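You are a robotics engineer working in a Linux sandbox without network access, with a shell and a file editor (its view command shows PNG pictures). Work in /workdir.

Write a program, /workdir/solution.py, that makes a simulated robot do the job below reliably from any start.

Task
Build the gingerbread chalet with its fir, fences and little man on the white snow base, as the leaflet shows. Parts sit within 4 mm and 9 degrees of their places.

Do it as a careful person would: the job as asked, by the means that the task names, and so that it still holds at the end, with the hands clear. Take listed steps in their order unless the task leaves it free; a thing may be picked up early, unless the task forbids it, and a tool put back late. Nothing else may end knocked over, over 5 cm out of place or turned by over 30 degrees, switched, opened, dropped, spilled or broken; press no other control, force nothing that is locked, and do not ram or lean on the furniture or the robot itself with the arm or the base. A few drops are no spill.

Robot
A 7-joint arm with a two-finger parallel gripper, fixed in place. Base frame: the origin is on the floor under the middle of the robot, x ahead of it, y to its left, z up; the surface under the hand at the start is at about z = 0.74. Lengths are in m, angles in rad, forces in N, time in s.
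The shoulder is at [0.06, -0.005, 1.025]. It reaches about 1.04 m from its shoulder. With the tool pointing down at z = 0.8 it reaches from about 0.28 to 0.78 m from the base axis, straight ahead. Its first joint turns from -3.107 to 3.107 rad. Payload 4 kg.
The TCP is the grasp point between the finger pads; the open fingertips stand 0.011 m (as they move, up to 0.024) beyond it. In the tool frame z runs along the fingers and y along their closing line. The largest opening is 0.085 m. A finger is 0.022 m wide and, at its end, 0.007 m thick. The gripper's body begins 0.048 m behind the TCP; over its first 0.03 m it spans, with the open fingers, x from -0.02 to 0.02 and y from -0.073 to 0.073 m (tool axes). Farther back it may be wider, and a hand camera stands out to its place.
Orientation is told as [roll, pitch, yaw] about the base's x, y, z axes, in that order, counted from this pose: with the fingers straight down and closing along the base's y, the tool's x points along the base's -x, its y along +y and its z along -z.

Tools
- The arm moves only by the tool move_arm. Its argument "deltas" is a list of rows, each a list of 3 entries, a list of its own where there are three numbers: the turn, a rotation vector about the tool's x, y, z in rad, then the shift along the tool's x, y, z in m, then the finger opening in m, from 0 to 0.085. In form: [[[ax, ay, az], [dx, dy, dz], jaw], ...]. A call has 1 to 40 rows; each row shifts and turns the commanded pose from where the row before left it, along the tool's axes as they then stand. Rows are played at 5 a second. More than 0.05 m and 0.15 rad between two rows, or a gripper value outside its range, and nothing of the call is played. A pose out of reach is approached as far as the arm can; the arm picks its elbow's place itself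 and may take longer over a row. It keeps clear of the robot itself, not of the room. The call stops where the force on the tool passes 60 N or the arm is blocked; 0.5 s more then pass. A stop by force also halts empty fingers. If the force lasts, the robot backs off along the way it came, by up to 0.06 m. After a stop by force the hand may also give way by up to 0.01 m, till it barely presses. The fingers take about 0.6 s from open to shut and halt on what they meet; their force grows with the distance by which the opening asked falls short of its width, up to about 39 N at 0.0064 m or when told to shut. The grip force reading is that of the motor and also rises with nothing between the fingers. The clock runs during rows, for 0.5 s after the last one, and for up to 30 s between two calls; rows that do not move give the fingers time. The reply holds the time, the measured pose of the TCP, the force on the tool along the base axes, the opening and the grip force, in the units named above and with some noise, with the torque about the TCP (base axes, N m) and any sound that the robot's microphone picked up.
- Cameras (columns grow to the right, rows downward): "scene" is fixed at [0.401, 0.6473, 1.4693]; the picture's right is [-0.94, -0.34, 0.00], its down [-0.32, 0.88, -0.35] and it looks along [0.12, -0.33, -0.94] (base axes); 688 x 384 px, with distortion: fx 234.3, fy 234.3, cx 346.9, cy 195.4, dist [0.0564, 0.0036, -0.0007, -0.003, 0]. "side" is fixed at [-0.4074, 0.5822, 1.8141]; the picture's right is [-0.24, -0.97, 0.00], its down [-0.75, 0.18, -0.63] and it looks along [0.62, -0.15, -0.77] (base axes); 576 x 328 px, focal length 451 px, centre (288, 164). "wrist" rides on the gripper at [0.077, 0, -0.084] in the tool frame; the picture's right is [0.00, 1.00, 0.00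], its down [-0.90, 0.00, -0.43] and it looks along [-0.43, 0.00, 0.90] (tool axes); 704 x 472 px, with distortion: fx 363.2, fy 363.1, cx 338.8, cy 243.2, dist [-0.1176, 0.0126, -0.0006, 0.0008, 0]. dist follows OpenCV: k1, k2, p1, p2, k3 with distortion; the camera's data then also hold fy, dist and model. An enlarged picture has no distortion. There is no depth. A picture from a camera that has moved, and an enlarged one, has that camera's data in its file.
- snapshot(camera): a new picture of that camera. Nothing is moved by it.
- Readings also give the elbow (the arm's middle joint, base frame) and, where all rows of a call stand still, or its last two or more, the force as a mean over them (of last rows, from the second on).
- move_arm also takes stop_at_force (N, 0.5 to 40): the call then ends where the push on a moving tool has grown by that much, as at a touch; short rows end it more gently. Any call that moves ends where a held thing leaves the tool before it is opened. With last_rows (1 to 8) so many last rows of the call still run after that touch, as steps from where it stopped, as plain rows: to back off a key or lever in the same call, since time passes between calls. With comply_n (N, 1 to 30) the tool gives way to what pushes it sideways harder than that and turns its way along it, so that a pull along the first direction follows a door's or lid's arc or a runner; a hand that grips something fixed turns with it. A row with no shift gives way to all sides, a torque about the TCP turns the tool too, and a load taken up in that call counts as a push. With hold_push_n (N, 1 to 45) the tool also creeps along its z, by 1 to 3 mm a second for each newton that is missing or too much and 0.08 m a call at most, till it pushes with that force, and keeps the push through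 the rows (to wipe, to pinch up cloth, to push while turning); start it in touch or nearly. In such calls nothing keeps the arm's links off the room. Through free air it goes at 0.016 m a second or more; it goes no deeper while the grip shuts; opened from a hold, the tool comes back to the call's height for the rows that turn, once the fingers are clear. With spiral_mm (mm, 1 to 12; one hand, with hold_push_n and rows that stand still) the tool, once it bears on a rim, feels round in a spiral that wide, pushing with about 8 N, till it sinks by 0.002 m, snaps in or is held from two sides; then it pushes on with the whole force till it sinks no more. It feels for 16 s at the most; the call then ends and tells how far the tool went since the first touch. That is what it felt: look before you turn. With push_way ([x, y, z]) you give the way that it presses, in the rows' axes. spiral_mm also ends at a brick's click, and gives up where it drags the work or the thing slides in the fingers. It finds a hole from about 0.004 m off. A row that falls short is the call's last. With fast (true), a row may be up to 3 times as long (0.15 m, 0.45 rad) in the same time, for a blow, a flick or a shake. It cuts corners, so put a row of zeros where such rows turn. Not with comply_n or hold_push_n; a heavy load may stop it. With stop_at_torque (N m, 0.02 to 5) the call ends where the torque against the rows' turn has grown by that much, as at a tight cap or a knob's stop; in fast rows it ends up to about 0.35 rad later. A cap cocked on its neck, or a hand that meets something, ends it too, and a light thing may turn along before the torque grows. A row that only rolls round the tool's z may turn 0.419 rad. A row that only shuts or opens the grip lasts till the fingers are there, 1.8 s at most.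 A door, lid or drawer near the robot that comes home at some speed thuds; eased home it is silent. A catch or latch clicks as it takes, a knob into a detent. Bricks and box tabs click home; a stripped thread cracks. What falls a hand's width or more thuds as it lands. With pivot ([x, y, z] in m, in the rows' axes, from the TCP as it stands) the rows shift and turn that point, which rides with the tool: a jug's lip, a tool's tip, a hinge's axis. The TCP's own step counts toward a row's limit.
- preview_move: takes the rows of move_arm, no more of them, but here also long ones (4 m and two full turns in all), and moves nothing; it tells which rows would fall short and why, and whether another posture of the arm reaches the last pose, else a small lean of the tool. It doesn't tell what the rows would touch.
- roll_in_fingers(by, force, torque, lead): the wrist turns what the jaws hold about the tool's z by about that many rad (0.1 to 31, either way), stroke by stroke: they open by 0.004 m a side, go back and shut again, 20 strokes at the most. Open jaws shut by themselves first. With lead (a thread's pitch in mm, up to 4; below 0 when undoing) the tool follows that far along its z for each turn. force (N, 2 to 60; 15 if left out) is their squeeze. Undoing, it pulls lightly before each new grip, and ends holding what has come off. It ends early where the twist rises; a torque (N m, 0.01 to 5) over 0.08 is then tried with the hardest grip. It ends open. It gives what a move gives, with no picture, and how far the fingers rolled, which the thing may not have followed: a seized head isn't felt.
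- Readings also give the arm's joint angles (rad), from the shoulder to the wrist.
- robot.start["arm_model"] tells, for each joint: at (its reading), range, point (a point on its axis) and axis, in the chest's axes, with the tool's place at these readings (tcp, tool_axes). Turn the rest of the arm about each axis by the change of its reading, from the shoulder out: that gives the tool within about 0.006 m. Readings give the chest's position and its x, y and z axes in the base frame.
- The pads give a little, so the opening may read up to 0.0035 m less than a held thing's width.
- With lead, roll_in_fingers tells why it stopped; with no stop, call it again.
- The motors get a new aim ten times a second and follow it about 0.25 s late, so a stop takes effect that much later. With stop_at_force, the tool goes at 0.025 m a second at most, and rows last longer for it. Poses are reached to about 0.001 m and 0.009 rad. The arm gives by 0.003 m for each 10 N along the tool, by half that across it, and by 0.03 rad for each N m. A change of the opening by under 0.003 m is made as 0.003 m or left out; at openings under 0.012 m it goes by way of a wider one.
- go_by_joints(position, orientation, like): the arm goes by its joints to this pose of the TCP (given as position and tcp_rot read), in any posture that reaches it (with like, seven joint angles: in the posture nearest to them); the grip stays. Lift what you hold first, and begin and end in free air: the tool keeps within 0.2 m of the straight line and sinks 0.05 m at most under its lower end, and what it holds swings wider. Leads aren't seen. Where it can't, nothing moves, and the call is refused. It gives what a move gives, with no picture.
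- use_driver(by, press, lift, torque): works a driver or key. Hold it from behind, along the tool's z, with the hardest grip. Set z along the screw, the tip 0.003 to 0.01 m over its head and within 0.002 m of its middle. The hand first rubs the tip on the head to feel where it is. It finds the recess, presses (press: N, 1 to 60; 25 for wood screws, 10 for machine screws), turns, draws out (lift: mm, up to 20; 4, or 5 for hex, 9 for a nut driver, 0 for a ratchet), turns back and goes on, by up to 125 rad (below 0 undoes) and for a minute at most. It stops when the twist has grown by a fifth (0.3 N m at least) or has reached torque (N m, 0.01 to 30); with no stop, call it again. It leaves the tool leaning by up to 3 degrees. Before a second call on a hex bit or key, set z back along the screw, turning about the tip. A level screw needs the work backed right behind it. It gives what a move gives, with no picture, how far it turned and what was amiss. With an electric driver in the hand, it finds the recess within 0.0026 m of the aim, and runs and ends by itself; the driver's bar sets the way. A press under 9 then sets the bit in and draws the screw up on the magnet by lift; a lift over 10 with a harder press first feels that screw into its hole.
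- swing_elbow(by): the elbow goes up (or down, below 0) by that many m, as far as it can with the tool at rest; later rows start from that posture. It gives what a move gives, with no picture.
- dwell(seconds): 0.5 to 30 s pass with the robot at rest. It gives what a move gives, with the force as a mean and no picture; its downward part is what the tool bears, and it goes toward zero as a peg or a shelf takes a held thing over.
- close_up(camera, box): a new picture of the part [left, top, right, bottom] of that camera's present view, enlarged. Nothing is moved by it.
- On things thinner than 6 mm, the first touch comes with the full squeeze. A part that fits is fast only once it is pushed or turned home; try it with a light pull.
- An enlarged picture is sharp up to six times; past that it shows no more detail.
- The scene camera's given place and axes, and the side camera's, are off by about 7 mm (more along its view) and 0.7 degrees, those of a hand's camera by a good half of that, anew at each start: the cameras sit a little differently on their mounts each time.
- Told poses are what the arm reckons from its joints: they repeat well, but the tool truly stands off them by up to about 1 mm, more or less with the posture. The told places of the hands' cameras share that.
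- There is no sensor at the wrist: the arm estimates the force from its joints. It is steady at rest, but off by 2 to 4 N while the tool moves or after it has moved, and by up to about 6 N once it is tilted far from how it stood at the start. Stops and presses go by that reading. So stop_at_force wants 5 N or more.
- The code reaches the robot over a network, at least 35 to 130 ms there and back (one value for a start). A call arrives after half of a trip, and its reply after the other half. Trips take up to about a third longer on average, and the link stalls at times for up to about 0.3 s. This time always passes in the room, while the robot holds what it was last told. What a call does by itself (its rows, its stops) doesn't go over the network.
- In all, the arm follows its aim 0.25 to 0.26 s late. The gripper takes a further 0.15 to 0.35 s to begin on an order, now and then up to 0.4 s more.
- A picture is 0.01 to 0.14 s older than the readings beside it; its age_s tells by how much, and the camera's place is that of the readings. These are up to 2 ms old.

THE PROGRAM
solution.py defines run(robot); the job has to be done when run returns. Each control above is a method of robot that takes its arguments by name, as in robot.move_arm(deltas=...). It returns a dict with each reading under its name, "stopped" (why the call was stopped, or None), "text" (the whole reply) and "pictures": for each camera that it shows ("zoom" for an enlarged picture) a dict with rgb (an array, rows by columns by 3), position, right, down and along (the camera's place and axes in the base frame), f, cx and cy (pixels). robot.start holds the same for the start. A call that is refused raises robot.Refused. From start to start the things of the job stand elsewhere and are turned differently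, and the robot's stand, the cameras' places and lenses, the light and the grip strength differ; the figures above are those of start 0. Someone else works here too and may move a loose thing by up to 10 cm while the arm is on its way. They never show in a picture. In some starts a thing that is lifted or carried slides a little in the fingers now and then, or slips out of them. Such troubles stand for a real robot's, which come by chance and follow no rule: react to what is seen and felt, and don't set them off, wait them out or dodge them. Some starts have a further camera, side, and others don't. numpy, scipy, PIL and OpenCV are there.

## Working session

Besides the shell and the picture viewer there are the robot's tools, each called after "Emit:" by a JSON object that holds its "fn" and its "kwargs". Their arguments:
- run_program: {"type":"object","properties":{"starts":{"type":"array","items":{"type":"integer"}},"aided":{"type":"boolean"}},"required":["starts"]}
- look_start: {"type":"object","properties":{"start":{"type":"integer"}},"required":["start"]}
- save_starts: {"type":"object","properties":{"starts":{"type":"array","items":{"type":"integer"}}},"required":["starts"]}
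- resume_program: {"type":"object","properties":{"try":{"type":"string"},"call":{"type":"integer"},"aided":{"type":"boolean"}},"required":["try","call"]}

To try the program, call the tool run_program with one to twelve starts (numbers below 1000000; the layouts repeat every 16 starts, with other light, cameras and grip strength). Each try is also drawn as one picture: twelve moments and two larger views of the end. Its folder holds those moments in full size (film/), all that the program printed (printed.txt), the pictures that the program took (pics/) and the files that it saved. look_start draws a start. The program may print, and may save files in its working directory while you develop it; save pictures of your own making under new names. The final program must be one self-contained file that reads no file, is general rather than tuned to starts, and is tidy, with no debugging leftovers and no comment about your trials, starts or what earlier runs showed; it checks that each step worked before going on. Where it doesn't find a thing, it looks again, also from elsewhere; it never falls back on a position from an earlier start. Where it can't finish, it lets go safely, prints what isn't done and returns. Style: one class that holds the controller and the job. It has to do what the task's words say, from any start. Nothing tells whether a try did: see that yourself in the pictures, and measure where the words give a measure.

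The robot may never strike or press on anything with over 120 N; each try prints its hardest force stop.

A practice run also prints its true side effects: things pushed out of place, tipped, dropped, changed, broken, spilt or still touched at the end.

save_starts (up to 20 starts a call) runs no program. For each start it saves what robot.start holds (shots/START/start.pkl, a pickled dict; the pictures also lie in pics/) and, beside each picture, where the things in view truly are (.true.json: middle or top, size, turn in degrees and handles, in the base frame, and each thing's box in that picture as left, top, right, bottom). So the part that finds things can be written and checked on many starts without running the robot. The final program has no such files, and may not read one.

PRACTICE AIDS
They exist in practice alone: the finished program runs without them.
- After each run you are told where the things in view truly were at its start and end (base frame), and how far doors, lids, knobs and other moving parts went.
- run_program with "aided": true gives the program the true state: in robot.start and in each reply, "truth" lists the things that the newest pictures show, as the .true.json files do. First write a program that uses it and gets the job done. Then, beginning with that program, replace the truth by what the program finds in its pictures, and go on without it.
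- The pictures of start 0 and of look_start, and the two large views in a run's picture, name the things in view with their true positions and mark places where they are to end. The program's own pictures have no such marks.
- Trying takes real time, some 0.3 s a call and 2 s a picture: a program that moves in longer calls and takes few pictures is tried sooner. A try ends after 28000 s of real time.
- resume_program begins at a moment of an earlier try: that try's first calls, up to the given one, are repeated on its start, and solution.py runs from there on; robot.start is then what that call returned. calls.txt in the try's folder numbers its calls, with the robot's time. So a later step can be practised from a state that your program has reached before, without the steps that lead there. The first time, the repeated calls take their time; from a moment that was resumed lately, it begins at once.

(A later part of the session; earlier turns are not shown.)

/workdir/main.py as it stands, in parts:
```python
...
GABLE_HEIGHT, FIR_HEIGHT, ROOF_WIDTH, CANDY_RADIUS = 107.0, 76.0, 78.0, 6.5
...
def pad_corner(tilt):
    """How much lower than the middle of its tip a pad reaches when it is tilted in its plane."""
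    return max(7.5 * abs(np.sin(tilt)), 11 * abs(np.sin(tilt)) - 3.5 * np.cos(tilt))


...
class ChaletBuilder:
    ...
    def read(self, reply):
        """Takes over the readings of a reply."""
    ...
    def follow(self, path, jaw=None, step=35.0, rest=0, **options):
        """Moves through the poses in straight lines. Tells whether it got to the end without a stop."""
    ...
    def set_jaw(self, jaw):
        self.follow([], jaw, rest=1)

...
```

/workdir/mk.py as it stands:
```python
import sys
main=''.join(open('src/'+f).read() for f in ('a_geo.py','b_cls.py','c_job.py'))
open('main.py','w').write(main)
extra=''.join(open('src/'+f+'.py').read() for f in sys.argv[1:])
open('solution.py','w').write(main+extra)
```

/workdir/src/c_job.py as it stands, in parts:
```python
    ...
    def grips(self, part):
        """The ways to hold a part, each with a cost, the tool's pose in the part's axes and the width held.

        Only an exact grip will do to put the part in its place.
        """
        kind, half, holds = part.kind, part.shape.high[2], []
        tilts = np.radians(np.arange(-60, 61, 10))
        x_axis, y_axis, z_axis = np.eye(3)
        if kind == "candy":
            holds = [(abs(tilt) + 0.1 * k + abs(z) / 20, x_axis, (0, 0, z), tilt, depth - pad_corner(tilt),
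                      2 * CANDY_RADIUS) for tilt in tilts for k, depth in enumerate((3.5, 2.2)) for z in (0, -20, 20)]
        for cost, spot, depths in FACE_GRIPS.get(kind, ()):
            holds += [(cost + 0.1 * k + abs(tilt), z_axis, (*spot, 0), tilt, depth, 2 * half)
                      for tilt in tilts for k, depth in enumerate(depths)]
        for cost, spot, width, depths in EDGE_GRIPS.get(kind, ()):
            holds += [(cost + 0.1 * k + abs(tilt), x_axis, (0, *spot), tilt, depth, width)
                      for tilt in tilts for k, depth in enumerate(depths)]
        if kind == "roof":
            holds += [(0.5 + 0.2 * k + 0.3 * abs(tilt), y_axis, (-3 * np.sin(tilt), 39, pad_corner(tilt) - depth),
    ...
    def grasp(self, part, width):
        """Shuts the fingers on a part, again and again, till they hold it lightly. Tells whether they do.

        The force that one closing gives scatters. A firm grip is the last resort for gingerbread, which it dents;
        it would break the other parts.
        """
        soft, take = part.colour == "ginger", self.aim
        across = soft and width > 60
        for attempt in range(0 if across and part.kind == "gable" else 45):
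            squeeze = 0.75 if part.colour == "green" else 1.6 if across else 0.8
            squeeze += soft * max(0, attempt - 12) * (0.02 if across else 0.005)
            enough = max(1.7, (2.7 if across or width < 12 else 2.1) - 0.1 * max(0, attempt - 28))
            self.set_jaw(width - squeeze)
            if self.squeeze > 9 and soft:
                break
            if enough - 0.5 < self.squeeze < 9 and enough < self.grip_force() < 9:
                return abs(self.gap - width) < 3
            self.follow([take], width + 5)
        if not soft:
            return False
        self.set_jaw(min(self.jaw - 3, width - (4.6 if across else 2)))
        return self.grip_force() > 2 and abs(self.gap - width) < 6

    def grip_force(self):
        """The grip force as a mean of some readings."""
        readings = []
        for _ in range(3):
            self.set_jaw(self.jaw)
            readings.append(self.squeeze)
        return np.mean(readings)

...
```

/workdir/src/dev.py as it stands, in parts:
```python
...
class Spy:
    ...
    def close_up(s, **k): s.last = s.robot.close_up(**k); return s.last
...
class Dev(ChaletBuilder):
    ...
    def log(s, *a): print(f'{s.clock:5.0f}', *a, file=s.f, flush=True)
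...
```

```bash
cd /workdir; sed -n 1,13p runs/048_start75/log.txt | cut -c1-160; echo; grep -h " mount " runs/04[468]_start*/log.txt | awk '{print}' | sed -E 's/.*mount //' | cut -c1-110 | tail -36
```

```text
   14 fit1 L[1] base 0.97/990 [-1.94 -0.31 8.40][0 -0 9]
   23 fit2 L[2] base 0.98/900 [-0.79 -5.91 -2.38][-3 1 -1]
   28 fit3 L[3] base 0.92/969 [2.09 -0.01 -3.27][-8 4 3]
   35 fit4 L[4] base 0.89/864 [-1.28 8.14 -0.76][7 -11 2]
   41 fit5 L[5] base 0.89/947 [-0.13 -2.16 3.92][3 1 -4]
   49 fit6 L[6] base 0.94/962 [-6.31 1.19 0.49][-7 6 2]
   54 fit7 L[7] base 0.95/970 [-1.97 0.16 -4.26][2 -5 0]
   54 mount [-1.91 4.46 4.11][1 -3 -7] base [469.8 305.8 779.3] balance [0.78 0.79 0.82]
   71 fit8 L[8, 9] board 0.91/240 [4.22 -4.38 -0.09][-0 -0 -8]
   71 PICK c48 gable [0 87 0] [0.00 -1.00 0.00] [-1.00 0.00 0.00] cost 0.01 True real 77
   79 fit9 L[10] gable 0.73/116 [1.37 0.02 0.44][-6 6 0]
   79   filled 0.93
   83  settle 0 [0.0 0.1 -0.8] [1 -0 -4] F [-0.7 -0.7 1.7]

[-1.79 -3.39 0.21][1 -11 3] base [441.5 343.2 778.0] balance [0.89 0.90 0.91]
[-2.79 -1.40 -0.67][3 4 -7] base [581.6 332.0 778.5] balance [0.88 0.91 0.92]
[-3.58 -0.58 -11.37][-2 -5 -2] base [483.6 -95.9 778.4] balance [0.89 0.93 0.97]
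[0.50 2.99 -2.48][-2 3 0] base [535.6 367.9 777.9] balance [0.94 0.95 0.98]
[-3.37 -0.42 1.94][-6 -2 -6] base [444.3 340.5 778.5] balance [0.87 0.84 0.82]
[-1.89 0.41 4.55][4 -1 -3] base [500.7 53.9 778.8] balance [0.95 0.97 0.97]
[-0.19 2.53 7.77][-1 -4 0] base [406.5 449.1 778.5] balance [1.00 0.99 0.98]
[2.43 -0.86 1.50][12 2 -2] base [499.5 -216.0 779.4] balance [0.86 0.90 0.94]
[-2.80 1.90 3.23][-2 -0 -2] base [442.1 342.7 778.6] balance [0.73 0.77 0.81]
[2.54 -0.55 1.53][3 2 -6] base [593.3 357.3 778.4] balance [0.73 0.74 0.75]
[2.59 0.75 5.39][1 5 0] base [497.2 328.1 778.5] balance [0.93 0.96 0.96]
[0.88 0.30 3.15][10 -4 -0] base [442.0 484.3 778.9] balance [0.93 0.95 0.99]
[1.10 3.86 -2.74][5 5 -1] base [495.7 -138.9 778.5] balance [0.84 0.89 0.91]
[-0.89 -0.38 -1.99][6 3 -4] base [442.1 343.2 778.4] balance [0.76 0.75 0.75]
[2.82 2.02 1.24][11 -3 5] base [582.0 332.9 778.5] balance [0.85 0.90 0.93]
[0.68 0.66 4.92][1 -1 1] base [484.5 -96.8 777.8] balance [0.87 0.93 0.97]
[-1.08 -1.16 8.41][2 6 -9] base [537.5 367.4 778.2] balance [0.76 0.81 0.84]
[-2.81 0.47 -8.16][-3 1 -4] base [444.6 340.5 778.3] balance [0.83 0.90 0.96]
[1.36 -3.72 -1.50][2 -3 0] base [501.2 54.0 777.9] balance [1.09 1.04 1.04]
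[1.40 -0.53 6.55][2 -5 -0] base [406.6 448.7 778.8] balance [0.85 0.89 0.94]
[-1.45 1.84 -3.40][0 2 6] base [499.6 -215.8 779.0] balance [0.84 0.83 0.81]
[1.95 3.33 6.92][7 -3 2] base [441.4 342.6 778.9] balance [0.93 0.99 1.03]
[0.27 2.61 -5.29][13 -1 1] base [592.4 357.8 778.4] balance [0.97 0.97 0.97]
[-1.64 4.18 -5.51][-4 3 0] base [412.0 463.9 778.5] balance [0.88 0.93 0.97]
[-1.91 4.46 4.11][1 -3 -7] base [469.8 305.8 779.3] balance [0.78 0.79 0.82]
[-1.68 3.15 7.75][-0 -2 -4] base [535.1 269.2 777.9] balance [1.00 1.04 1.04]
[0.46 3.09 -2.88][1 4 -7] base [496.7 328.4 778.1] balance [0.82 0.85 0.86]
[-2.71 0.57 -11.64][4 -4 4] base [495.9 -138.6 778.8] balance [0.95 0.94 0.95]
[0.18 1.97 5.59][4 3 2] base [442.0 484.6 778.7] balance [0.88 0.90 0.89]
[0.70 0.21 2.93][7 2 -3] base [441.1 342.5 779.0] balance [0.81 0.84 0.86]
[-2.99 0.13 2.00][9 5 1] base [582.8 331.1 778.2] balance [0.78 0.82 0.85]
[-0.87 0.58 3.57][-8 10 4] base [485.2 -95.9 778.3] balance [0.83 0.83 0.85]
[0.91 -0.08 -2.67][-5 5 -4] base [537.8 367.8 778.1] balance [0.84 0.86 0.88]
[-1.49 -1.79 -9.01][4 -2 3] base [444.1 340.3 778.2] balance [0.85 0.90 0.95]
[0.96 3.24 -5.90][-6 -2 2] base [500.0 53.8 778.4] balance [0.84 0.87 0.89]
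[-2.43 2.21 0.90][-1 7 1] base [407.4 448.9 778.4] balance [0.78 0.77 0.78]
```

```bash
cd /workdir; cat > solution.py <<'E'
import numpy as np, cv2
def run(robot):
    def mv(dz, jaw, n=1):
        return robot.move_arm(deltas=[[[0,0,0],[0,0,dz/1000],jaw/1000]]+[[[0,0,0],[0,0,0],jaw/1000]]*(n-1))
    def pic(name):
        r = robot.close_up(camera='wrist', box=[230,230,450,400])
        cv2.imwrite(name+'.png', np.asarray(r['pictures']['zoom']['rgb'])[:,:,::-1])
        for t in r.get('truth') or []:
            if 'candy' in t['name']: print('   true', t.get('centre') or t.get('middle'))
    r = mv(0, 18)
    print('tcp', np.round(r['position'],4), np.round(r['tcp_rot'],3)); pic('open')
    def trial(ask, n=5):
        out=[]
        for _ in range(n):
            r = mv(0, ask); out.append(f"{1000*r['finger_gap']:.1f}/{r['finger_force']:.1f}")
            if _ == 0: pic(f'shut{ask}_{len(out)}_{trial.k}'); trial.k += 1
            mv(0, 18)
        print(ask, *out)
    trial.k = 0
    trial(12.2)
    for dz in (1.0, 1.0):
        r = mv(dz, 18, 2); print('down', np.round(r['position'],4), np.round(r['ft_force'],1)); trial(12.2)
    r = mv(-2, 18, 2); print('up', np.round(r['position'],4))
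    for ask in (12.2, 12.0, 11.8, 11.6, 11.4):
        trial(ask)
E
```

```text
(no output)
```

Emit:
{"fn": "resume_program", "kwargs": {"try": "048_start75", "call": 621, "aided": true}}

```text
start 75: the program ran to its end; ended at 1034 s after 93 calls; force stops 0; side effects: none; picture: runs/049_start75/film.png
truly, at the start (base frame, m): snow base middle [0.471, 0.306, 0.765], turned -44.0 degrees; gingerbread gable middle [0.347, 0.465, 0.805], turned -44.0 degrees; gingerbread wall middle [0.271, 0.386, 0.781], turned -44.0 degrees; gingerbread roof middle [0.246, 0.533, 0.791], turned -44.0 degrees; white chocolate fence middle [0.654, 0.063, 0.772], turned -44.0 degrees; gingerbread gable middle [0.385, 0.505, 0.805], turned -44.0 degrees; gingerbread wall middle [0.309, 0.425, 0.781], turned -44.0 degrees; gingerbread roof middle [0.287, 0.577, 0.791], turned -44.0 degrees; white chocolate fence middle [0.692, 0.102, 0.772], turned -44.0 degrees; candy stick middle [0.198, 0.483, 0.766], turned -114.0 degrees; chocolate door middle [0.73, 0.142, 0.779], turned -44.0 degrees; fir half with a split top middle [0.626, 0.2, 0.79], turned -44.0 degrees; fir half with a split foot middle [0.663, 0.24, 0.799], turned -44.0 degrees; gingerbread man middle [0.567, 0.138, 0.787], turned -44.0 degrees; chalet board middle [0.464, 0.298, 0.752], turned -44.0 degrees
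truly, at the end (base frame, m): snow base middle [0.471, 0.306, 0.765], turned -44.0 degrees; gingerbread gable middle [0.497, 0.377, 0.819], turned 137.0 degrees; gingerbread wall middle [0.499, 0.322, 0.795], turned -134.0 degrees; gingerbread roof middle [0.447, 0.371, 0.847], turned -133.0 degrees; white chocolate fence middle [0.654, 0.063, 0.772], turned -44.0 degrees; gingerbread gable middle [0.442, 0.319, 0.819], turned 137.0 degrees; gingerbread wall middle [0.44, 0.376, 0.795], turned -134.0 degrees; gingerbread roof middle [0.493, 0.328, 0.847], turned 47.0 degrees; white chocolate fence middle [0.692, 0.102, 0.772], turned -44.0 degrees; candy stick middle [0.197, 0.482, 0.766], turned -134.0 degrees; chocolate door middle [0.433, 0.31, 0.793], turned -43.0 degrees; fir half with a split top middle [0.626, 0.2, 0.79], turned -44.0 degrees; fir half with a split foot middle [0.663, 0.24, 0.799], turned -44.0 degrees; gingerbread man middle [0.567, 0.138, 0.787], turned -44.0 degrees; chalet board middle [0.464, 0.298, 0.752], turned -44.0 degrees; chalet leaflet middle [0.638, 0.579, 0.873], turned -57.0 degrees
tcp [0.1963 0.4822 0.7903] [ 0.    0.   -0.75]
   true [0.197, 0.482, 0.766]
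   true [0.197, 0.482, 0.766]
12.2 12.4/0.4 12.4/0.0 12.8/0.0 12.8/0.0 12.8/0.1
down [0.1963 0.482  0.7892] [-0.9 -0.6  0.4]
   true [0.197, 0.482, 0.766]
12.2 12.8/0.7 12.8/2.2 12.8/3.3 12.8/2.4 12.8/3.0
down [0.1965 0.4821 0.7881] [-1.1 -1.5  1.1]
   true [0.197, 0.482, 0.766]
12.2 12.8/3.5 12.8/2.8 12.8/2.9 12.8/3.3 12.8/2.6
up [0.1964 0.4822 0.7904]
   true [0.197, 0.483, 0.766]
12.2 12.4/1.9 12.8/0.3 12.8/0.1 12.8/0.1 12.8/0.0
   true [0.197, 0.483, 0.766]
12.0 12.4/2.0 12.4/0.0 12.4/1.9 12.4/0.0 12.4/0.1
   true [0.198, 0.483, 0.766]
11.8 12.4/2.1 12.4/0.1 12.4/2.1 12.4/0.7 12.4/0.4
   true [0.198, 0.483, 0.766]
11.6 12.4/2.2 12.4/2.6 12.4/1.0 12.1/2.5 12.4/1.6
   true [0.198, 0.483, 0.766]
11.4 12.4/2.8 12.4/2.1 12.1/2.8 12.1/2.8 12.1/2.6
```

```bash
cd /workdir; grep -h "PICK c.* candy" runs/04[468]_start*/log.txt | sed -E 's/.*candy //; s/ real.*//; s/cost [0-9.]+//' | sort | uniq -c; python3 - <<'E'
import re,glob,collections,numpy as np
T=collections.defaultdict(list)
for f in glob.glob('runs/04[468]_start*/log.txt')+glob.glob('runs/03[34]_start*/log.txt'):
    for l in open(f):
        m=re.search(r'PICK c\d+ (\w+)',l)
        if m: kind=m[1]
        if ' grasp ' in l and not (f.endswith('75/log.txt') and kind in('candy','gable')):
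            for g,F in re.findall(r'([\d.]+)/([\d.]+)',l):
                g,F=float(g),float(F); w=min((8,10,13,28,56,78),key=lambda w:abs(w-g)) if kind not in('gable','wall') else 10
                if kind in('lower_fir','upper_fir','man','roof','fence') and w in(10,13): w=8
                T[kind,w].append((g-w,F))
for k,v in sorted(T.items()):
    v=np.array(v); lo=v[v[:,1]<1.0]; 
    print(k,len(v),'F<1:',len(lo),'least gap-width',np.sort(lo[:,0])[:4].round(1),'| F>9:',(v[:,1]>9).sum())
E
```

```text
      2 [0 22 0] [0.00 -1.00 0.00] [0.00 0.00 -1.00]  True
     49 [0 23 0] [0.00 -1.00 0.00] [0.00 0.00 -1.00]  True
('candy', 13) 359 F<1: 20 least gap-width [-0.3 -0.3 -0.3 -0.3] | F>9: 0
('door', 28) 319 F<1: 12 least gap-width [0.  0.  0.  0.1] | F>9: 0
('fence', 56) 1414 F<1: 161 least gap-width [-0.1 -0.1 -0.1 -0.1] | F>9: 0
('gable', 10) 700 F<1: 99 least gap-width [-0.1 -0.1 -0.1 -0.1] | F>9: 0
('lower_fir', 8) 294 F<1: 13 least gap-width [0. 0. 0. 0.] | F>9: 0
('man', 8) 345 F<1: 29 least gap-width [-0.1 -0.1 -0.1 -0.1] | F>9: 0
('roof', 8) 752 F<1: 81 least gap-width [-0.1 -0.1 -0.1 -0.1] | F>9: 0
('roof', 78) 496 F<1: 40 least gap-width [-1.2 -1.2 -1.1 -0.9] | F>9: 7
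('upper_fir', 8) 311 F<1: 29 least gap-width [-0.1 -0.1 -0.1 -0.1] | F>9: 0
('wall', 10) 750 F<1: 110 least gap-width [-0.1 -0.1 -0.1 -0.1] | F>9: 5
```

```bash
cd /workdir; cp src_bak14/c_job.py src/c_job.py; python3 - <<'E'
p='src/c_job.py'; s=open(p).read()
old=s[s.index("        soft, take = part.colour == \"ginger\", self.aim"):s.index("    def grip_force(self):")]
new='''        soft, take, felt = part.colour == "ginger", self.aim, width
        across = soft and width > 60
        for attempt in range(0 if across and part.kind == "gable" else 45):
            squeeze = 0.75 if part.colour == "green" else 1.6 if across else 0.8
            squeeze += soft * max(0, attempt - 12) * (0.02 if across else 0.005)
            enough = max(1.7, (2.7 if across or width < 12 else 2.1) - 0.1 * max(0, attempt - 28))
            self.set_jaw(felt - squeeze)
            if self.squeeze > 9 and soft:
                break
            if enough - 0.5 < self.squeeze < 9 and enough < self.grip_force() < 9:
                return abs(self.gap - width) < 3
            if self.squeeze < 0.7 and self.gap < self.jaw + 0.3:  # the fingers met nothing: it is narrower here
                felt -= 0.3
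            if felt < width - 3:
                return False
            self.follow([take], width + 5)
        if not soft:
            return False
        self.set_jaw(min(self.jaw - 3, felt - (4.6 if across else 2)))
        return self.grip_force() > 2 and abs(self.gap - width) < 6

'''
s=s.replace(old,new)
old='''            holds = [(abs(tilt) + 0.1 * k + abs(z) / 20, x_axis, (0, 0, z), tilt, depth - pad_corner(tilt),
                      2 * CANDY_RADIUS) for tilt in tilts for k, depth in enumerate((3.5, 2.2)) for z in (0, -20, 20)]'''
new='''            holds = [(abs(tilt) + 0.5 * k + abs(z) / 20, x_axis, (0, 0, z), tilt, depth - pad_corner(tilt),
                      2 * CANDY_RADIUS) for tilt in tilts for k, depth in enumerate((4.2, 3.0)) for z in (0, -20, 20)]'''
assert old in s
s=s.replace(old,new)
open(p,'w').write(s)
E
python3 mk.py dev; cat off.py | head -30; echo; for r in runs/048_start*; do echo "$r picks $(grep -c 'PICK c' $r/log.txt) pickfail $(grep -c 'PICK -> False' $r/log.txt) putfail $(grep -c 'PUT -> False' $r/log.txt) gatefail $(grep -c 'went_in False' $r/log.txt) findfail $(grep -c 'FIND.* False' $r/log.txt) text $(grep -c TEXT $r/log.txt) mvfail $(grep -c ' mv ' $r/log.txt)"; done; grep -h TEXT runs/048_start*/log.txt | cut -c1-150; grep -h " grasp.*/[0-9][0-9]\." runs/04[468]_start*/log.txt runs/03[34]_start*/log.txt | rev | cut -c1-130 | rev
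```

```text
import pickle,sys,cv2,numpy as np
import main
from main import *
from mont import mont
class R:
    def __init__(s,n=0): s.start=pickle.load(open(f'shots/{n}/start.pkl','rb'))
def load(run,n):
    d=pickle.load(open(f'runs/{run}/F{n:03d}.pk','rb')); st=d['state']
    c=ChaletBuilder(R()); c.mount=st['mount']; c.balance=st.get('balance',c.balance)
    c.base=solid(BASE,st['base'],'snow')
    if st['board'] is not None:
        c.board=solid(BOARD,st['board'],'board'); c.lay_out()
        for p,(a,b,l,g) in zip(c.parts,st['parts']): p.pose,p.place,p.lost,p.grip=a,b,l,g
    views=[]
    for v in d['views']:
        rgb=cv2.imread(f"runs/{run}/L{v['n']:03d}.png")[:,:,::-1]
        w=c.view_of(dict(rgb=rgb,f=v['focal'],cx=v['centre'][0]+.5,cy=v['centre'][1]+.5),v['pose']); w.rgb=rgb; w.tool=v['tool']; w.gap=v['gap']; w.hand=hand(v['tool'],v['gap'],False); views.append(w)
    body=c.base if d['who']=='base' else c.board if d['who']=='board' else c.parts[d['who']]
    if st.get('held') is not None: c.held=c.parts[st['held']]; n=len(c.held.shape.points); c.held.trim=np.r_[st.get('trim',[]),np.zeros(n)][:n]
    return c,body,views,d
def wire(view,bodies,k=1.5,im=None):
    if im is None: im=cv2.resize(np.ascontiguousarray(view.rgb[:,:,::-1]),None,fx=k,fy=k,interpolation=cv2.INTER_CUBIC)
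    for body in bodies:
        s=body.shape
        for loop in s.loops:
            for z,col in ((s.low[2],(255,255,0)),(s.high[2],(0,255,255))):
                p=(project(view,carry(body.pose,np.c_[loop,np.full(len(loop),z)]))+.5)*k-.5
                cv2.polylines(im,[np.int32(p*16)],True,col,1,cv2.LINE_AA,4)
    return im
def f1(v,n=1): return '['+' '.join(f'{x:.{n}f}' for x in np.ravel(v))+']'

runs/048_start75 picks 31 pickfail 18 putfail 0 gatefail 0 findfail 0 text 1 mvfail 1
runs/048_start76 picks 14 pickfail 0 putfail 0 gatefail 0 findfail 0 text 1 mvfail 1
runs/048_start77 picks 14 pickfail 0 putfail 0 gatefail 0 findfail 0 text 0 mvfail 0
runs/048_start78 picks 15 pickfail 1 putfail 0 gatefail 0 findfail 0 text 0 mvfail 0
runs/048_start79 picks 18 pickfail 3 putfail 0 gatefail 0 findfail 0 text 0 mvfail 0
runs/048_start80 picks 15 pickfail 1 putfail 0 gatefail 0 findfail 0 text 0 mvfail 0
runs/048_start81 picks 15 pickfail 0 putfail 0 gatefail 0 findfail 0 text 0 mvfail 1
runs/048_start82 picks 14 pickfail 0 putfail 0 gatefail 2 findfail 0 text 0 mvfail 0
runs/048_start83 picks 14 pickfail 0 putfail 0 gatefail 0 findfail 0 text 0 mvfail 0
runs/048_start84 picks 15 pickfail 1 putfail 0 gatefail 0 findfail 0 text 0 mvfail 0
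runs/048_start85 picks 15 pickfail 0 putfail 0 gatefail 1 findfail 0 text 0 mvfail 0
runs/048_start86 picks 14 pickfail 0 putfail 0 gatefail 0 findfail 0 text 1 mvfail 1
  150 TEXT stopped in row 1: the held thing left the tool; the commanded pose is now the measured one | None []
  582 TEXT stopped in row 1: the held thing left the tool; the commanded pose is now the measured one | None []
  564 TEXT stopped in row 1: the held thing left the tool; the commanded pose is now the measured one | None []bash: rev: command not found
bash: rev: command not found
```

```bash
cd /workdir; for n in 76 86; do grep -B3 -A3 TEXT runs/048_start$n/log.txt | cut -c1-170; echo; done; for n in 78 79 80 84; do echo "== $n"; grep -B4 -A3 'PICK -> False' runs/048_start$n/log.txt | grep -v -E "settle|PICK ->" | cut -c1-150; done
```

```text
  571 fit169 L[63] roof 0.93/155 [0.04 -0.52 -0.45][-2 -2 -0]
  571   filled 0.79
  575  settle 0 [0.3 0.1 -0.1] [3 3 -3] F [1.0 -0.1 0.2]
  582 TEXT stopped in row 1: the held thing left the tool; the commanded pose is now the measured one | None []
  582  mv c374 False [301.1 547.6 816.0] err  F [1.2 -0.4 -0.6] gap 79.7 0.0 {}
  590  grasp True 77.3/2.7 77.3/1.9 77.3/1.9 77.3/1.8 77.3/1.3 73.9/20.0 75.6/5.5 75.6/5.7 75.6/5.6 75.6/5.8
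  591 PICK -> True

  556 fit169 L[63] roof 0.94/163 [-0.01 -0.21 -0.13][-0 -1 -0]
  556   filled 0.82
  560  settle 0 [0.1 -0.2 -0.5] [3 -2 0] F [-1.9 -1.3 0.4]
  564 TEXT stopped in row 1: the held thing left the tool; the commanded pose is now the measured one | None []
  564  mv c352 False [200.7 525.3 816.4] err  F [-1.5 -1.0 -0.4] gap 77.8 0.9 {}
  570  grasp True 76.7/2.0 77.8/0.9 73.4/15.5 75.2/5.4 75.2/5.5 75.2/5.7 75.2/5.3
  572 PICK -> True

== 78
  918 BRING c593 fence True
  918 PICK c593 man [0 59 0] [0.00 -1.00 0.00] [1.00 0.00 -0.00] cost 0.01 True real 1226
  925 fit319 L[108] man 0.57/92 [1.15 -0.01 -0.63][15 5 -0]
  925   filled 0.32
  927 fit320 L[109] man 0.66/82 [2.01 0.02 -0.29][14 7 9]
  927   filled 0.46
  935 fit321 L[109, 110] man 0.63/156 [0.67 -0.70 0.32][1 9 -1]
== 79
  162 FIND c122 gable True 0.29 [-0.03 -0.73 0.72][3 -4 -3]
  162 BRING c122 gable True
  162 PICK c122 gable [2 87 0] [-0.34 -0.94 0.00] [0.94 -0.34 0.00] cost 0.44 True real 222
  172 fit30 L[17] gable 0.49/130 [0.60 -0.02 -0.77][13 -3 0]
  183 fit31 L[18] gable 0.95/147 [1.15 -0.80 0.09][-1 1 -0]
  183   filled 0.87
  183 FIND c132 gable True 0.35 [1.15 -0.80 0.09][-1 1 -0]
--
  718 FIND c529 roof True 0.32 [-0.59 -0.36 -1.31][5 -0 -2]
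  718 BRING c529 roof True
  718 PICK c529 roof [8 63 0] [-0.50 -0.87 0.00] [0.87 -0.50 0.00] cost 7.74 False real 994
  732 fit151 L[58] roof 0.36/202 [0.02 -0.00 0.34][-0 1 0]
  745 fit152 L[59] roof 0.92/215 [1.05 -0.68 0.60][-4 -1 -2]
  745   filled 0.77
  745 FIND c539 roof True 0.35 [1.05 -0.68 0.60][-4 -1 -2]
--
 1246 BRING c859 fence True
 1246 PICK c859 man [0 59 0] [0.00 -1.00 0.00] [1.00 0.00 -0.00] cost 0.01 True real 1761
 1254 fit335 L[118] man 0.54/68 [1.68 -0.03 0.04][4 1 0]
 1254   filled 0.28
 1256 fit336 L[119] man 0.55/79 [0.66 -0.95 1.00][-12 -5 -6]
 1256   filled 0.34
 1262 fit337 L[119, 120] man 0.62/162 [1.58 -1.07 0.97][-12 2 9]
== 80
  454 FIND c305 roof True 0.21 [-0.17 -0.43 -0.68][-1 -7 -5]
  454 BRING c305 roof True
  454 PICK c305 roof [10 62 0] [-0.64 -0.77 0.00] [0.77 -0.64 0.00] cost 5.24 False real 569
  470 fit149 L[56] roof 0.44/185 [-0.00 -0.00 -1.01][4 -3 -0]
  488 fit150 L[57] roof 0.90/216 [2.09 -0.49 -0.51][-4 1 3]
  488   filled 0.77
  501 fit151 L[57, 58] roof 0.90/365 [2.03 -0.39 -0.32][-5 3 2]
== 84
  608 FIND c449 roof True 0.23 [-0.45 0.06 -1.01][4 -2 -2]
  608 BRING c449 roof True
  608 PICK c449 roof [10 62 0] [-0.64 -0.77 0.00] [0.77 -0.64 0.00] cost 5.10 False real 815
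  625 fit147 L[56] roof 0.42/185 [0.34 -0.01 -0.76][4 -3 -0]
  643 fit148 L[57] roof 0.84/213 [0.81 -0.23 -0.36][-0 1 1]
  643   filled 0.78
  643 FIND c460 roof True 0.22 [0.81 -0.23 -0.36][-0 1 1]
```

```bash
cd /workdir; python3 - <<'E'
import re,glob
for f in sorted(glob.glob('runs/0[34]*_start*/log.txt')):
    L=open(f).read().split('\n'); kind=None; ingrasp=False
    for k,l in enumerate(L):
        m=re.search(r'PICK c\d+ (\w+)',l)
        if m: kind=m[1]; ingrasp=True
        if ' grasp ' in l:
            ingrasp=False
            spike=any(float(F)>9 for g,F in re.findall(r'([\d.]+)/([\d.]+)',l))
            ev=[x for x in L[max(0,k-6):k] if 'left the tool' in x]
            if spike or ev:
                mv=[re.search(r'gap \S+ \S+',x)[0] for x in L[max(0,k-6):k] if ' mv ' in x]
                print(f[5:16],kind,'LEFT' if ev else '',mv,'…'+l[-95:])
        elif 'left the tool' in l and not ingrasp: print(f[5:16],kind,'in transit',L[k+1][-60:])
E
```

```text
030_start16 roof LEFT ['gap 78.5 1.6', 'gap 79.6 0.1'] …  586  grasp True 77.1/1.8 78.5/1.6 77.1/1.7 73.9/17.2 75.2/6.7 75.2/6.8 75.2/6.8 75.2/6.8
030_start18 roof LEFT ['gap 77.5 1.1', 'gap 77.2 1.5', 'gap 77.2 1.0'] …2/1.5 77.2/2.0 77.2/1.5 75.9/7.2 77.2/1.0 77.2/1.5 77.2/1.0 76.6/3.9 76.6/3.7 76.6/3.6 76.6/3.5
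031_start7/ roof in transit -1 18 3] F [2.5 -1.9 1.5] gap 76.0 4.3 {'stop_at_force': 10}
031_start7/ man LEFT ['gap 49.2 0.0', 'gap 48.8 0.1', 'gap 47.6 0.1'] …True 47.6/0.4 47.6/1.7 47.6/2.0 47.6/1.3 47.6/2.3 45.2/26.0 47.2/2.2 47.2/2.7 47.2/1.9 47.2/2.6
033_start26 roof LEFT ['gap 77.2 0.7'] …  641  grasp True 77.2/1.0 77.2/0.7 73.2/15.6 75.3/4.6 75.3/4.0 75.3/3.5 75.3/4.1
033_start28 roof  [] …  761  grasp True 77.6/1.0 77.3/1.3 73.1/22.1 75.6/5.9 75.6/6.3 75.6/6.3 75.6/5.7
034_start44 roof LEFT ['gap 79.2 0.1'] …  626  grasp True 76.0/3.1 76.0/2.7 76.0/3.5 76.0/3.4
044_start48 wall  [] …  264  grasp True 9.5/12.7 9.5/12.6 9.5/13.0 9.5/13.1 9.5/12.6
044_start48 roof LEFT ['gap 77.2 1.1', 'gap 85.2 1.2', 'gap 76.8 1.2'] …/1.7 77.2/1.1 85.2/1.2 77.2/1.4 76.8/2.0 76.8/1.2 73.3/16.6 76.3/8.6 75.1/5.4 75.1/4.6 75.1/5.2
044_start55 roof LEFT ['gap 77.3 1.6'] …  553  grasp True 77.0/1.1 77.3/1.6 75.9/3.9 75.9/3.6 75.9/3.5 75.9/3.3
045_start58 roof LEFT ['gap 79.7 0.0', 'gap 79.7 0.0'] …  760  grasp True 77.2/1.9 77.2/1.2 74.1/14.6 76.0/4.6 76.0/4.2 76.0/4.5 76.0/5.0
045_start59 wall  [] …  273  grasp True 8.3/23.8 8.0/5.8 8.0/5.7 8.0/5.4 8.0/5.7
045_start59 roof LEFT ['gap 78.7 2.2', 'gap 79.5 0.1', 'gap 77.1 1.7'] …/2.0 77.1/1.4 78.7/2.2 77.1/1.8 77.1/1.8 77.1/1.7 73.6/17.2 76.0/4.6 76.0/4.4 76.0/4.3 76.0/4.8
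045_start60 roof in transit 3 2 -5] F [-0.8 1.1 -0.1] gap 76.0 4.1 {'stop_at_force': 10}
046_start65 roof LEFT ['gap 77.5 1.1', 'gap 80.9 0.0'] …  633  grasp True 77.2/1.6 77.5/1.1 76.7/1.9 77.2/2.0 75.9/3.7 76.4/4.5 76.4/4.0 76.4/4.3
046_start65 roof LEFT ['gap 77.2 2.2'] …  726  grasp True 77.5/1.2 77.2/2.0 77.2/2.2 75.9/4.4 75.9/4.1 75.9/4.1 75.9/4.1
046_start67 roof LEFT ['gap 77.2 1.8'] … 1179  grasp True 76.8/1.9 77.2/1.8 76.0/4.4 76.0/3.6 76.0/3.8 76.0/3.5
046_start68 roof LEFT ['gap 85.2 0.1'] …  578  grasp True 77.2/1.7 77.2/1.3 76.0/3.6 76.0/3.3 76.0/3.4 76.0/3.0
046_start70 roof  [] …  555  grasp True 77.1/1.7 74.7/18.1 75.6/6.1 75.6/5.1 75.6/4.9 75.6/5.1
046_start71 roof LEFT ['gap 77.5 0.3'] …/0.9 77.1/1.7 75.6/5.7 77.5/1.0 77.5/0.8 77.1/1.3 73.2/17.9 75.6/4.5 75.6/5.4 75.6/5.3 75.6/5.8
048_start75 gable LEFT ['gap 10.0 0.1'] …  255  grasp False 8.8/0.6 8.8/1.3 8.8/2.4 8.8/2.4 8.8/2.0 8.8/1.5
048_start76 roof LEFT ['gap 79.7 0.0'] …True 77.3/2.7 77.3/1.9 77.3/1.9 77.3/1.8 77.3/1.3 73.9/20.0 75.6/5.5 75.6/5.7 75.6/5.6 75.6/5.8
048_start86 roof LEFT ['gap 77.8 0.9'] …  570  grasp True 76.7/2.0 77.8/0.9 73.4/15.5 75.2/5.4 75.2/5.5 75.2/5.7 75.2/5.3
```

```bash
cd /workdir; cp solution.py sol_dev_next.py; sed -n 52,60p runs/048_start75/calls.txt; cat > solution.py <<'E'
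def run(robot):
    def jaw(mm, n=1):
        r = robot.move_arm(deltas=[[[0,0,0],[0,0,0],mm/1000]]*n)
        return f"{1000*r['finger_gap']:.1f}/{r['finger_force']:.1f}"
    def light():
        out=[]
        for _ in range(5):
            jaw(16); out.append(jaw(9.2))
        print('light', *out)
    light()
    r = robot.dwell(seconds=0.5); print('dwell', r['finger_gap'], r['finger_force'])
    jaw(16); print('hard', jaw(0), jaw(0, 15), jaw(0, 15))
    light()
    jaw(25)
    robot.move_arm(deltas=[[[0,0,0],[0,0,-0.02],0.025]]*5)
E
```

```text
52 78.9 s move_arm
53 79.0 s close_up
54 79.9 s move_arm
55 82.7 s move_arm
56 83.9 s move_arm
57 84.9 s move_arm
58 86.1 s move_arm
59 87.4 s move_arm
60 88.6 s move_arm
```

Emit:
{"fn": "resume_program", "kwargs": {"try": "048_start75", "call": 60}}

```text
start 75: the program ran to its end; ended at 124 s after 27 calls; force stops 0; side effects: none; picture: runs/050_start75/film.png
truly, at the start (base frame, m): snow base middle [0.471, 0.306, 0.765], turned -44.0 degrees; gingerbread gable middle [0.347, 0.465, 0.805], turned -44.0 degrees; gingerbread wall middle [0.271, 0.386, 0.781], turned -44.0 degrees; gingerbread roof middle [0.246, 0.533, 0.791], turned -44.0 degrees; white chocolate fence middle [0.654, 0.063, 0.772], turned -44.0 degrees; gingerbread gable middle [0.385, 0.505, 0.805], turned -44.0 degrees; gingerbread wall middle [0.309, 0.425, 0.781], turned -44.0 degrees; gingerbread roof middle [0.287, 0.577, 0.791], turned -44.0 degrees; white chocolate fence middle [0.692, 0.102, 0.772], turned -44.0 degrees; candy stick middle [0.198, 0.483, 0.766], turned -114.0 degrees; chocolate door middle [0.73, 0.142, 0.779], turned -44.0 degrees; fir half with a split top middle [0.626, 0.2, 0.79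], turned -44.0 degrees; fir half with a split foot middle [0.663, 0.24, 0.799], turned -44.0 degrees; gingerbread man middle [0.567, 0.138, 0.787], turned -44.0 degrees; chalet board middle [0.464, 0.298, 0.752], turned -44.0 degrees
truly, at the end (base frame, m): snow base middle [0.471, 0.306, 0.765], turned -44.0 degrees; gingerbread gable middle [0.346, 0.465, 0.805], turned -43.0 degrees; gingerbread wall middle [0.271, 0.386, 0.781], turned -44.0 degrees; gingerbread roof middle [0.246, 0.533, 0.791], turned -44.0 degrees; white chocolate fence middle [0.654, 0.063, 0.772], turned -44.0 degrees; gingerbread gable middle [0.385, 0.505, 0.805], turned -44.0 degrees; gingerbread wall middle [0.309, 0.425, 0.781], turned -44.0 degrees; gingerbread roof middle [0.287, 0.577, 0.791], turned -44.0 degrees; white chocolate fence middle [0.692, 0.102, 0.772], turned -44.0 degrees; candy stick middle [0.198, 0.483, 0.766], turned -114.0 degrees; chocolate door middle [0.73, 0.142, 0.779], turned -44.0 degrees; fir half with a split top middle [0.626, 0.2, 0.79], turned -44.0 degrees; fir half with a split foot middle [0.663, 0.24, 0.799], turned -44.0 degrees; gingerbread man middle [0.567, 0.138, 0.787], turned -44.0 degrees; chalet board middle [0.464, 0.298, 0.752], turned -44.0 degrees; chalet leaflet middle [0.638, 0.579, 0.873], turned -57.0 degrees
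light 10.0/0.1 10.0/0.0 10.0/0.1 9.5/3.7 10.0/1.8
dwell 0.01 2.0
hard 7.1/29.8 6.8/29.3 6.8/29.6
light 10.0/0.2 10.0/0.0 10.0/0.1 9.5/0.1 9.5/0.1
```

```bash
cd /workdir; grep -n -E "^(3[6-9][0-9]) " runs/048_start76/calls.txt | awk '$2>=573 && $2<=579' | cut -d: -f2 | tr '\n' ';'; cat > solution.py <<'E'
def run(robot):
    def jaw(mm, n=1):
        r = robot.move_arm(deltas=[[[0,0,0],[0,0,0],mm/1000]]*n)
        return f"{1000*r['finger_gap']:.1f}/{r['finger_force']:.1f}" + ('!' if r.get('stopped') else '')
    for ask, wide in ((77.1, 83), (76.9, 83), (77.1, 85), (76.7, 83)):
        out=[]
        for _ in range(30):
            a = jaw(wide); out.append(jaw(ask) + ('^' if '!' in a else ''))
        print(ask, wide, *out)
E
```

```text
368 575.1 s move_arm;369 576.3 s move_arm;370 577.0 s move_arm;371 577.8 s move_arm;372 578.6 s move_arm;
```

Emit:
{"fn": "resume_program", "kwargs": {"try": "048_start76", "call": 368}}

```text
start 76: the program ran to its end; ended at 839 s after 240 calls; force stops 0; side effects: chalet roof is still touched; picture: runs/051_start76/film.png
truly, at the start (base frame, m): snow base middle [0.535, 0.27, 0.765], turned 43.0 degrees; gingerbread gable middle [0.406, 0.483, 0.805], turned -46.0 degrees; gingerbread wall middle [0.327, 0.407, 0.781], turned -46.0 degrees; gingerbread roof middle [0.308, 0.556, 0.791], turned -46.0 degrees; white chocolate fence middle [0.695, 0.068, 0.772], turned -46.0 degrees; gingerbread gable middle [0.446, 0.522, 0.805], turned -46.0 degrees; gingerbread wall middle [0.366, 0.445, 0.781], turned -46.0 degrees; gingerbread roof middle [0.351, 0.598, 0.791], turned -46.0 degrees; white chocolate fence middle [0.735, 0.106, 0.772], turned -46.0 degrees; candy stick middle [0.258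, 0.507, 0.766], turned -60.0 degrees; chocolate door middle [0.775, 0.144, 0.779], turned -46.0 degrees; fir half with a split top middle [0.673, 0.206, 0.79], turned -46.0 degrees; fir half with a split foot middle [0.713, 0.245, 0.799], turned -46.0 degrees; gingerbread man middle [0.612, 0.147, 0.787], turned -46.0 degrees; chalet board middle [0.516, 0.312, 0.752], turned -46.0 degrees
truly, at the end (base frame, m): snow base middle [0.535, 0.27, 0.765], turned 43.0 degrees; gingerbread gable middle [0.465, 0.301, 0.819], turned -137.0 degrees; gingerbread wall middle [0.522, 0.299, 0.795], turned 133.0 degrees; gingerbread roof middle [0.515, 0.293, 0.847], turned 133.0 degrees; white chocolate fence middle [0.695, 0.068, 0.772], turned -46.0 degrees; gingerbread gable middle [0.52, 0.242, 0.819], turned -137.0 degrees; gingerbread wall middle [0.463, 0.244, 0.795], turned 133.0 degrees; gingerbread roof middle [0.308, 0.557, 0.81], turned -136.0 degrees; white chocolate fence middle [0.735, 0.106, 0.772], turned -46.0 degrees; candy stick middle [0.258, 0.507, 0.766], turned 60.0 degrees; chocolate door middle [0.529, 0.232, 0.793], turned 43.0 degrees; fir half with a split top middle [0.673, 0.206, 0.79], turned -46.0 degrees; fir half with a split foot middle [0.713, 0.245, 0.799], turned -46.0 degrees; gingerbread man middle [0.612, 0.147, 0.787], turned -46.0 degrees; chalet board middle [0.516, 0.312, 0.752], turned -46.0 degrees
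77.1 83 77.5/0.7 78.0/1.1 77.5/1.3 77.5/0.6 78.0/0.1 78.0/0.2 77.5/0.8 77.5/0.7 78.0/0.5 78.0/0.2 77.5/0.9 77.5/0.5 78.0/0.8 78.0/0.0 77.5/0.8 77.5/0.3 78.0/0.2 77.3/1.2 77.5/0.7 78.0/0.8 77.5/0.8 77.5/0.9 78.0/0.9 77.3/1.1 77.5/0.5 78.0/0.4 77.3/1.0 77.5/1.0 78.0/0.1 77.3/1.1
76.9 83 77.5/1.2 78.0/0.6 77.3/1.4 77.5/1.0 78.0/0.5 77.3/0.7 77.5/0.9 78.0/0.5 77.3/0.9 77.5/0.4 77.5/0.4 77.3/0.9 77.5/0.8 78.0/0.3 77.3/1.1 77.5/1.2 78.0/0.5 77.3/1.6 77.5/0.7 78.0/0.6 77.5/1.4 77.5/0.5 78.0/1.3 77.3/0.9 77.5/0.6 78.0/0.5 77.3/1.0 77.5/0.7 78.0/1.2 77.3/1.5
77.1 85 77.5/0.5 77.5/1.1 77.5/0.9 77.5/0.3 78.0/0.8 77.5/1.4 77.5/1.1 77.5/1.0 78.0/0.7 77.5/0.6 77.5/1.2 77.5/0.8 78.0/1.3 78.0/1.3 77.5/1.2 78.0/0.5 77.5/0.1 77.5/0.6 77.5/1.1 77.5/1.3 77.5/0.8 77.5/0.4 77.5/0.8 78.0/1.0 77.5/1.3 77.5/0.8 77.5/0.5 77.5/1.1 77.5/0.6 77.5/1.6
76.7 83 77.3/1.8 77.5/0.8 77.3/1.0 77.5/0.9 77.3/1.6 77.5/1.0 77.3/1.4 77.5/1.3 78.0/0.7 77.3/0.5 77.5/1.0 77.3/1.5 77.5/0.9 77.3/1.3 77.5/1.0 77.3/2.0 77.5/0.8 78.0/0.5 77.3/1.9 77.5/0.6 77.3/1.0 77.5/0.7 77.5/0.2 77.3/0.9 77.5/1.3 77.3/1.5 77.5/1.3 77.3/1.7 77.5/0.7 78.0/0.4
```

```bash
cd /workdir; cat > solution.py <<'E'
def run(robot):
    def jaw(mm, n=1):
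        r = robot.move_arm(deltas=[[[0,0,0],[0,0,0],mm/1000]]*n)
        return f"{1000*r['finger_gap']:.1f}/{r['finger_force']:.1f}" + ('!' if r.get('stopped') else '')
    def probe():
        out=[]
        for _ in range(5):
            jaw(83); out.append(jaw(76.7))
        print('   probe', *out)
    probe()
    for first, second in ((78.3, 75.3), (77.6, 74.6), (77.1, 74.1)):
        out=[]
        for _ in range(6):
            jaw(84); out.append(jaw(first) + '>' + jaw(second) + '>' + jaw(second, 5))
        print(first, second, *out); probe()
    jaw(85)
    robot.move_arm(deltas=[[[0,0,0],[0,0,-0.02],0.085]]*3)
E
```

```text
(no output)
```

Emit:
{"fn": "resume_program", "kwargs": {"try": "048_start76", "call": 368}}

```text
start 76: the program ran to its end; ended at 717 s after 114 calls; force stops 0; side effects: none; picture: runs/052_start76/film.png
truly, at the start (base frame, m): snow base middle [0.535, 0.27, 0.765], turned 43.0 degrees; gingerbread gable middle [0.406, 0.483, 0.805], turned -46.0 degrees; gingerbread wall middle [0.327, 0.407, 0.781], turned -46.0 degrees; gingerbread roof middle [0.308, 0.556, 0.791], turned -46.0 degrees; white chocolate fence middle [0.695, 0.068, 0.772], turned -46.0 degrees; gingerbread gable middle [0.446, 0.522, 0.805], turned -46.0 degrees; gingerbread wall middle [0.366, 0.445, 0.781], turned -46.0 degrees; gingerbread roof middle [0.351, 0.598, 0.791], turned -46.0 degrees; white chocolate fence middle [0.735, 0.106, 0.772], turned -46.0 degrees; candy stick middle [0.258, 0.507, 0.766], turned -60.0 degrees; chocolate door middle [0.775, 0.144, 0.779], turned -46.0 degrees; fir half with a split top middle [0.673, 0.206, 0.79], turned -46.0 degrees; fir half with a split foot middle [0.713, 0.245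, 0.799], turned -46.0 degrees; gingerbread man middle [0.612, 0.147, 0.787], turned -46.0 degrees; chalet board middle [0.516, 0.312, 0.752], turned -46.0 degrees
truly, at the end (base frame, m): snow base middle [0.535, 0.27, 0.765], turned 43.0 degrees; gingerbread gable middle [0.465, 0.301, 0.819], turned -137.0 degrees; gingerbread roof middle [0.515, 0.293, 0.847], turned 133.0 degrees; white chocolate fence middle [0.695, 0.068, 0.772], turned -46.0 degrees; gingerbread gable middle [0.52, 0.242, 0.819], turned -137.0 degrees; gingerbread wall middle [0.463, 0.244, 0.795], turned 133.0 degrees; gingerbread roof middle [0.308, 0.556, 0.81], turned -123.0 degrees; white chocolate fence middle [0.735, 0.106, 0.772], turned -46.0 degrees; candy stick middle [0.258, 0.507, 0.766], turned 60.0 degrees; chocolate door middle [0.529, 0.232, 0.793], turned 43.0 degrees; fir half with a split top middle [0.673, 0.206, 0.79], turned -46.0 degrees; fir half with a split foot middle [0.713, 0.245, 0.799], turned -46.0 degrees; gingerbread man middle [0.612, 0.147, 0.787], turned -46.0 degrees; chalet board middle [0.516, 0.312, 0.752], turned -46.0 degrees
   probe 77.5/0.7 77.3/1.8 77.5/0.9 77.3/1.6 77.5/0.5
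78.3 75.3 78.5/0.1>76.8/2.9>76.8/2.1 78.5/0.1>76.8/2.5>76.8/2.7 78.5/0.1>76.8/2.7>76.8/3.1 78.5/0.1>76.8/2.9>76.8/2.8 78.5/0.0>76.8/3.0>76.8/2.4 78.5/0.2>76.8/2.5>76.8/2.5
   probe 77.3/0.8 77.5/0.9 77.5/0.6 77.3/1.3 77.5/0.6
77.6 74.6 77.5/0.5>76.1/4.6>76.1/5.2 78.0/0.6>76.1/4.7>76.1/5.0 78.0/0.1>76.1/5.0>76.1/5.1 78.0/0.7>76.1/4.6>76.1/4.8 78.0/1.0>76.1/5.3>76.1/4.9 78.0/0.6>76.1/4.4>76.1/5.2
   probe 77.3/1.2 77.5/1.3 77.3/1.5 77.5/0.5 77.5/0.4
77.1 74.1 78.0/0.8>76.1/4.6>76.1/4.2 78.0/0.6>76.1/4.3>76.1/4.1 78.0/0.3>76.1/3.9>76.1/5.0 78.0/0.3>76.1/4.7>76.1/4.4 78.0/0.4>74.9/0.4>76.1/3.5 78.0/0.2>76.1/4.5>76.1/5.0
   probe 77.3/1.2 77.5/0.8 77.3/1.8 77.5/1.6 77.3/1.1
```

```bash
cd /workdir; cat > solution.py <<'E'
def run(robot):
    def jaw(mm, n=1):
        r = robot.move_arm(deltas=[[[0,0,0],[0,0,0],mm/1000]]*n)
        return f"{1000*r['finger_gap']:.1f}/{r['finger_force']:.1f}" + ('!' if r.get('stopped') else '')
    def probe():
        out=[]
        for _ in range(5):
            jaw(83); out.append(jaw(76.8))
        print('   probe', *out)
    for _ in range(2):
        out=[]
        for _ in range(30):
            a = jaw(83); b = jaw(77.9); out.append(jaw(74.8) + '^' * ('!' in a + b))
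        print('two', *out); probe()
    out=[]
    for _ in range(20):
        jaw(83); out.append(jaw(76.4))
    print('one', *out); probe()
    jaw(85)
    robot.move_arm(deltas=[[[0,0,0],[0,0,-0.02],0.085]]*3)
E
```

```text
(no output)
```

Emit:
{"fn": "resume_program", "kwargs": {"try": "048_start76", "call": 368}}

```text
start 76: the program ran to its end; ended at 877 s after 252 calls; force stops 0; side effects: none; picture: runs/053_start76/film.png
truly, at the start (base frame, m): snow base middle [0.535, 0.27, 0.765], turned 43.0 degrees; gingerbread gable middle [0.406, 0.483, 0.805], turned -46.0 degrees; gingerbread wall middle [0.327, 0.407, 0.781], turned -46.0 degrees; gingerbread roof middle [0.308, 0.556, 0.791], turned -46.0 degrees; white chocolate fence middle [0.695, 0.068, 0.772], turned -46.0 degrees; gingerbread gable middle [0.446, 0.522, 0.805], turned -46.0 degrees; gingerbread wall middle [0.366, 0.445, 0.781], turned -46.0 degrees; gingerbread roof middle [0.351, 0.598, 0.791], turned -46.0 degrees; white chocolate fence middle [0.735, 0.106, 0.772], turned -46.0 degrees; candy stick middle [0.258, 0.507, 0.766], turned -60.0 degrees; chocolate door middle [0.775, 0.144, 0.779], turned -46.0 degrees; fir half with a split top middle [0.673, 0.206, 0.79], turned -46.0 degrees; fir half with a split foot middle [0.713, 0.245, 0.799], turned -46.0 degrees; gingerbread man middle [0.612, 0.147, 0.787], turned -46.0 degrees; chalet board middle [0.516, 0.312, 0.752], turned -46.0 degrees
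truly, at the end (base frame, m): snow base middle [0.535, 0.27, 0.765], turned 43.0 degrees; gingerbread gable middle [0.465, 0.301, 0.819], turned -137.0 degrees; gingerbread roof middle [0.515, 0.293, 0.847], turned 133.0 degrees; white chocolate fence middle [0.695, 0.068, 0.772], turned -46.0 degrees; gingerbread gable middle [0.52, 0.242, 0.819], turned -137.0 degrees; gingerbread wall middle [0.463, 0.244, 0.795], turned 133.0 degrees; gingerbread roof middle [0.307, 0.558, 0.81], turned -120.0 degrees; white chocolate fence middle [0.735, 0.106, 0.772], turned -46.0 degrees; candy stick middle [0.258, 0.507, 0.766], turned 60.0 degrees; chocolate door middle [0.529, 0.232, 0.793], turned 43.0 degrees; fir half with a split top middle [0.673, 0.206, 0.79], turned -46.0 degrees; fir half with a split foot middle [0.713, 0.245, 0.799], turned -46.0 degrees; gingerbread man middle [0.612, 0.147, 0.787], turned -46.0 degrees; chalet board middle [0.516, 0.312, 0.752], turned -46.0 degrees
two 76.1/4.0 76.3/4.7 76.1/3.9 76.1/5.3 76.3/4.2 76.3/4.2 76.1/4.3 76.3/3.3 76.3/3.3 76.3/3.8 76.1/3.5 76.1/0.0 76.3/3.0 76.1/4.4 79.2/3.3! 76.3/3.7! 75.6/0.0 75.6/10.2 76.3/3.7 76.1/12.2 76.1/3.9 75.1/21.8 76.3/4.4! 76.1/4.7 76.3/4.6 76.1/3.8 76.1/4.1 76.3/4.6 76.3/4.1 76.3/3.4
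   probe 77.5/0.8 77.3/2.0 77.5/1.2 78.0/0.8 77.5/1.5
two 76.8/0.0 75.6/10.8 75.6/10.6 75.6/10.6 77.3/5.7! 76.3/4.1 76.3/3.7 76.1/3.4 76.3/3.7 76.3/3.8 76.1/4.1 76.3/3.8 76.3/3.0 75.1/7.7 74.9/0.4! 73.9/0.1 73.7/0.0 75.6/0.1! 76.1/4.6 76.3/3.7 76.3/4.4 76.3/3.0 76.3/3.2 75.1/10.0 75.6/1.0 76.1/4.3 76.3/3.9 76.3/3.8 75.1/7.1 76.1/4.8
   probe 77.3/1.2 77.5/1.2 78.0/0.8 77.3/1.4 78.0/1.5
one 77.3/1.2 77.3/2.2 74.4/20.5 77.3/1.7 76.3/3.4 77.3/1.7! 77.3/1.2! 76.3/4.0 76.1/4.0 78.5/2.7! 77.3/1.7! 76.3/4.1 77.3/1.2! 76.1/16.3 77.3/1.5 76.3/4.0 73.7/19.1 73.7/17.8 79.2/0.0! 77.3/2.1
   probe 77.5/1.3 77.5/1.1 77.3/1.3 77.5/0.8 78.0/1.0
```

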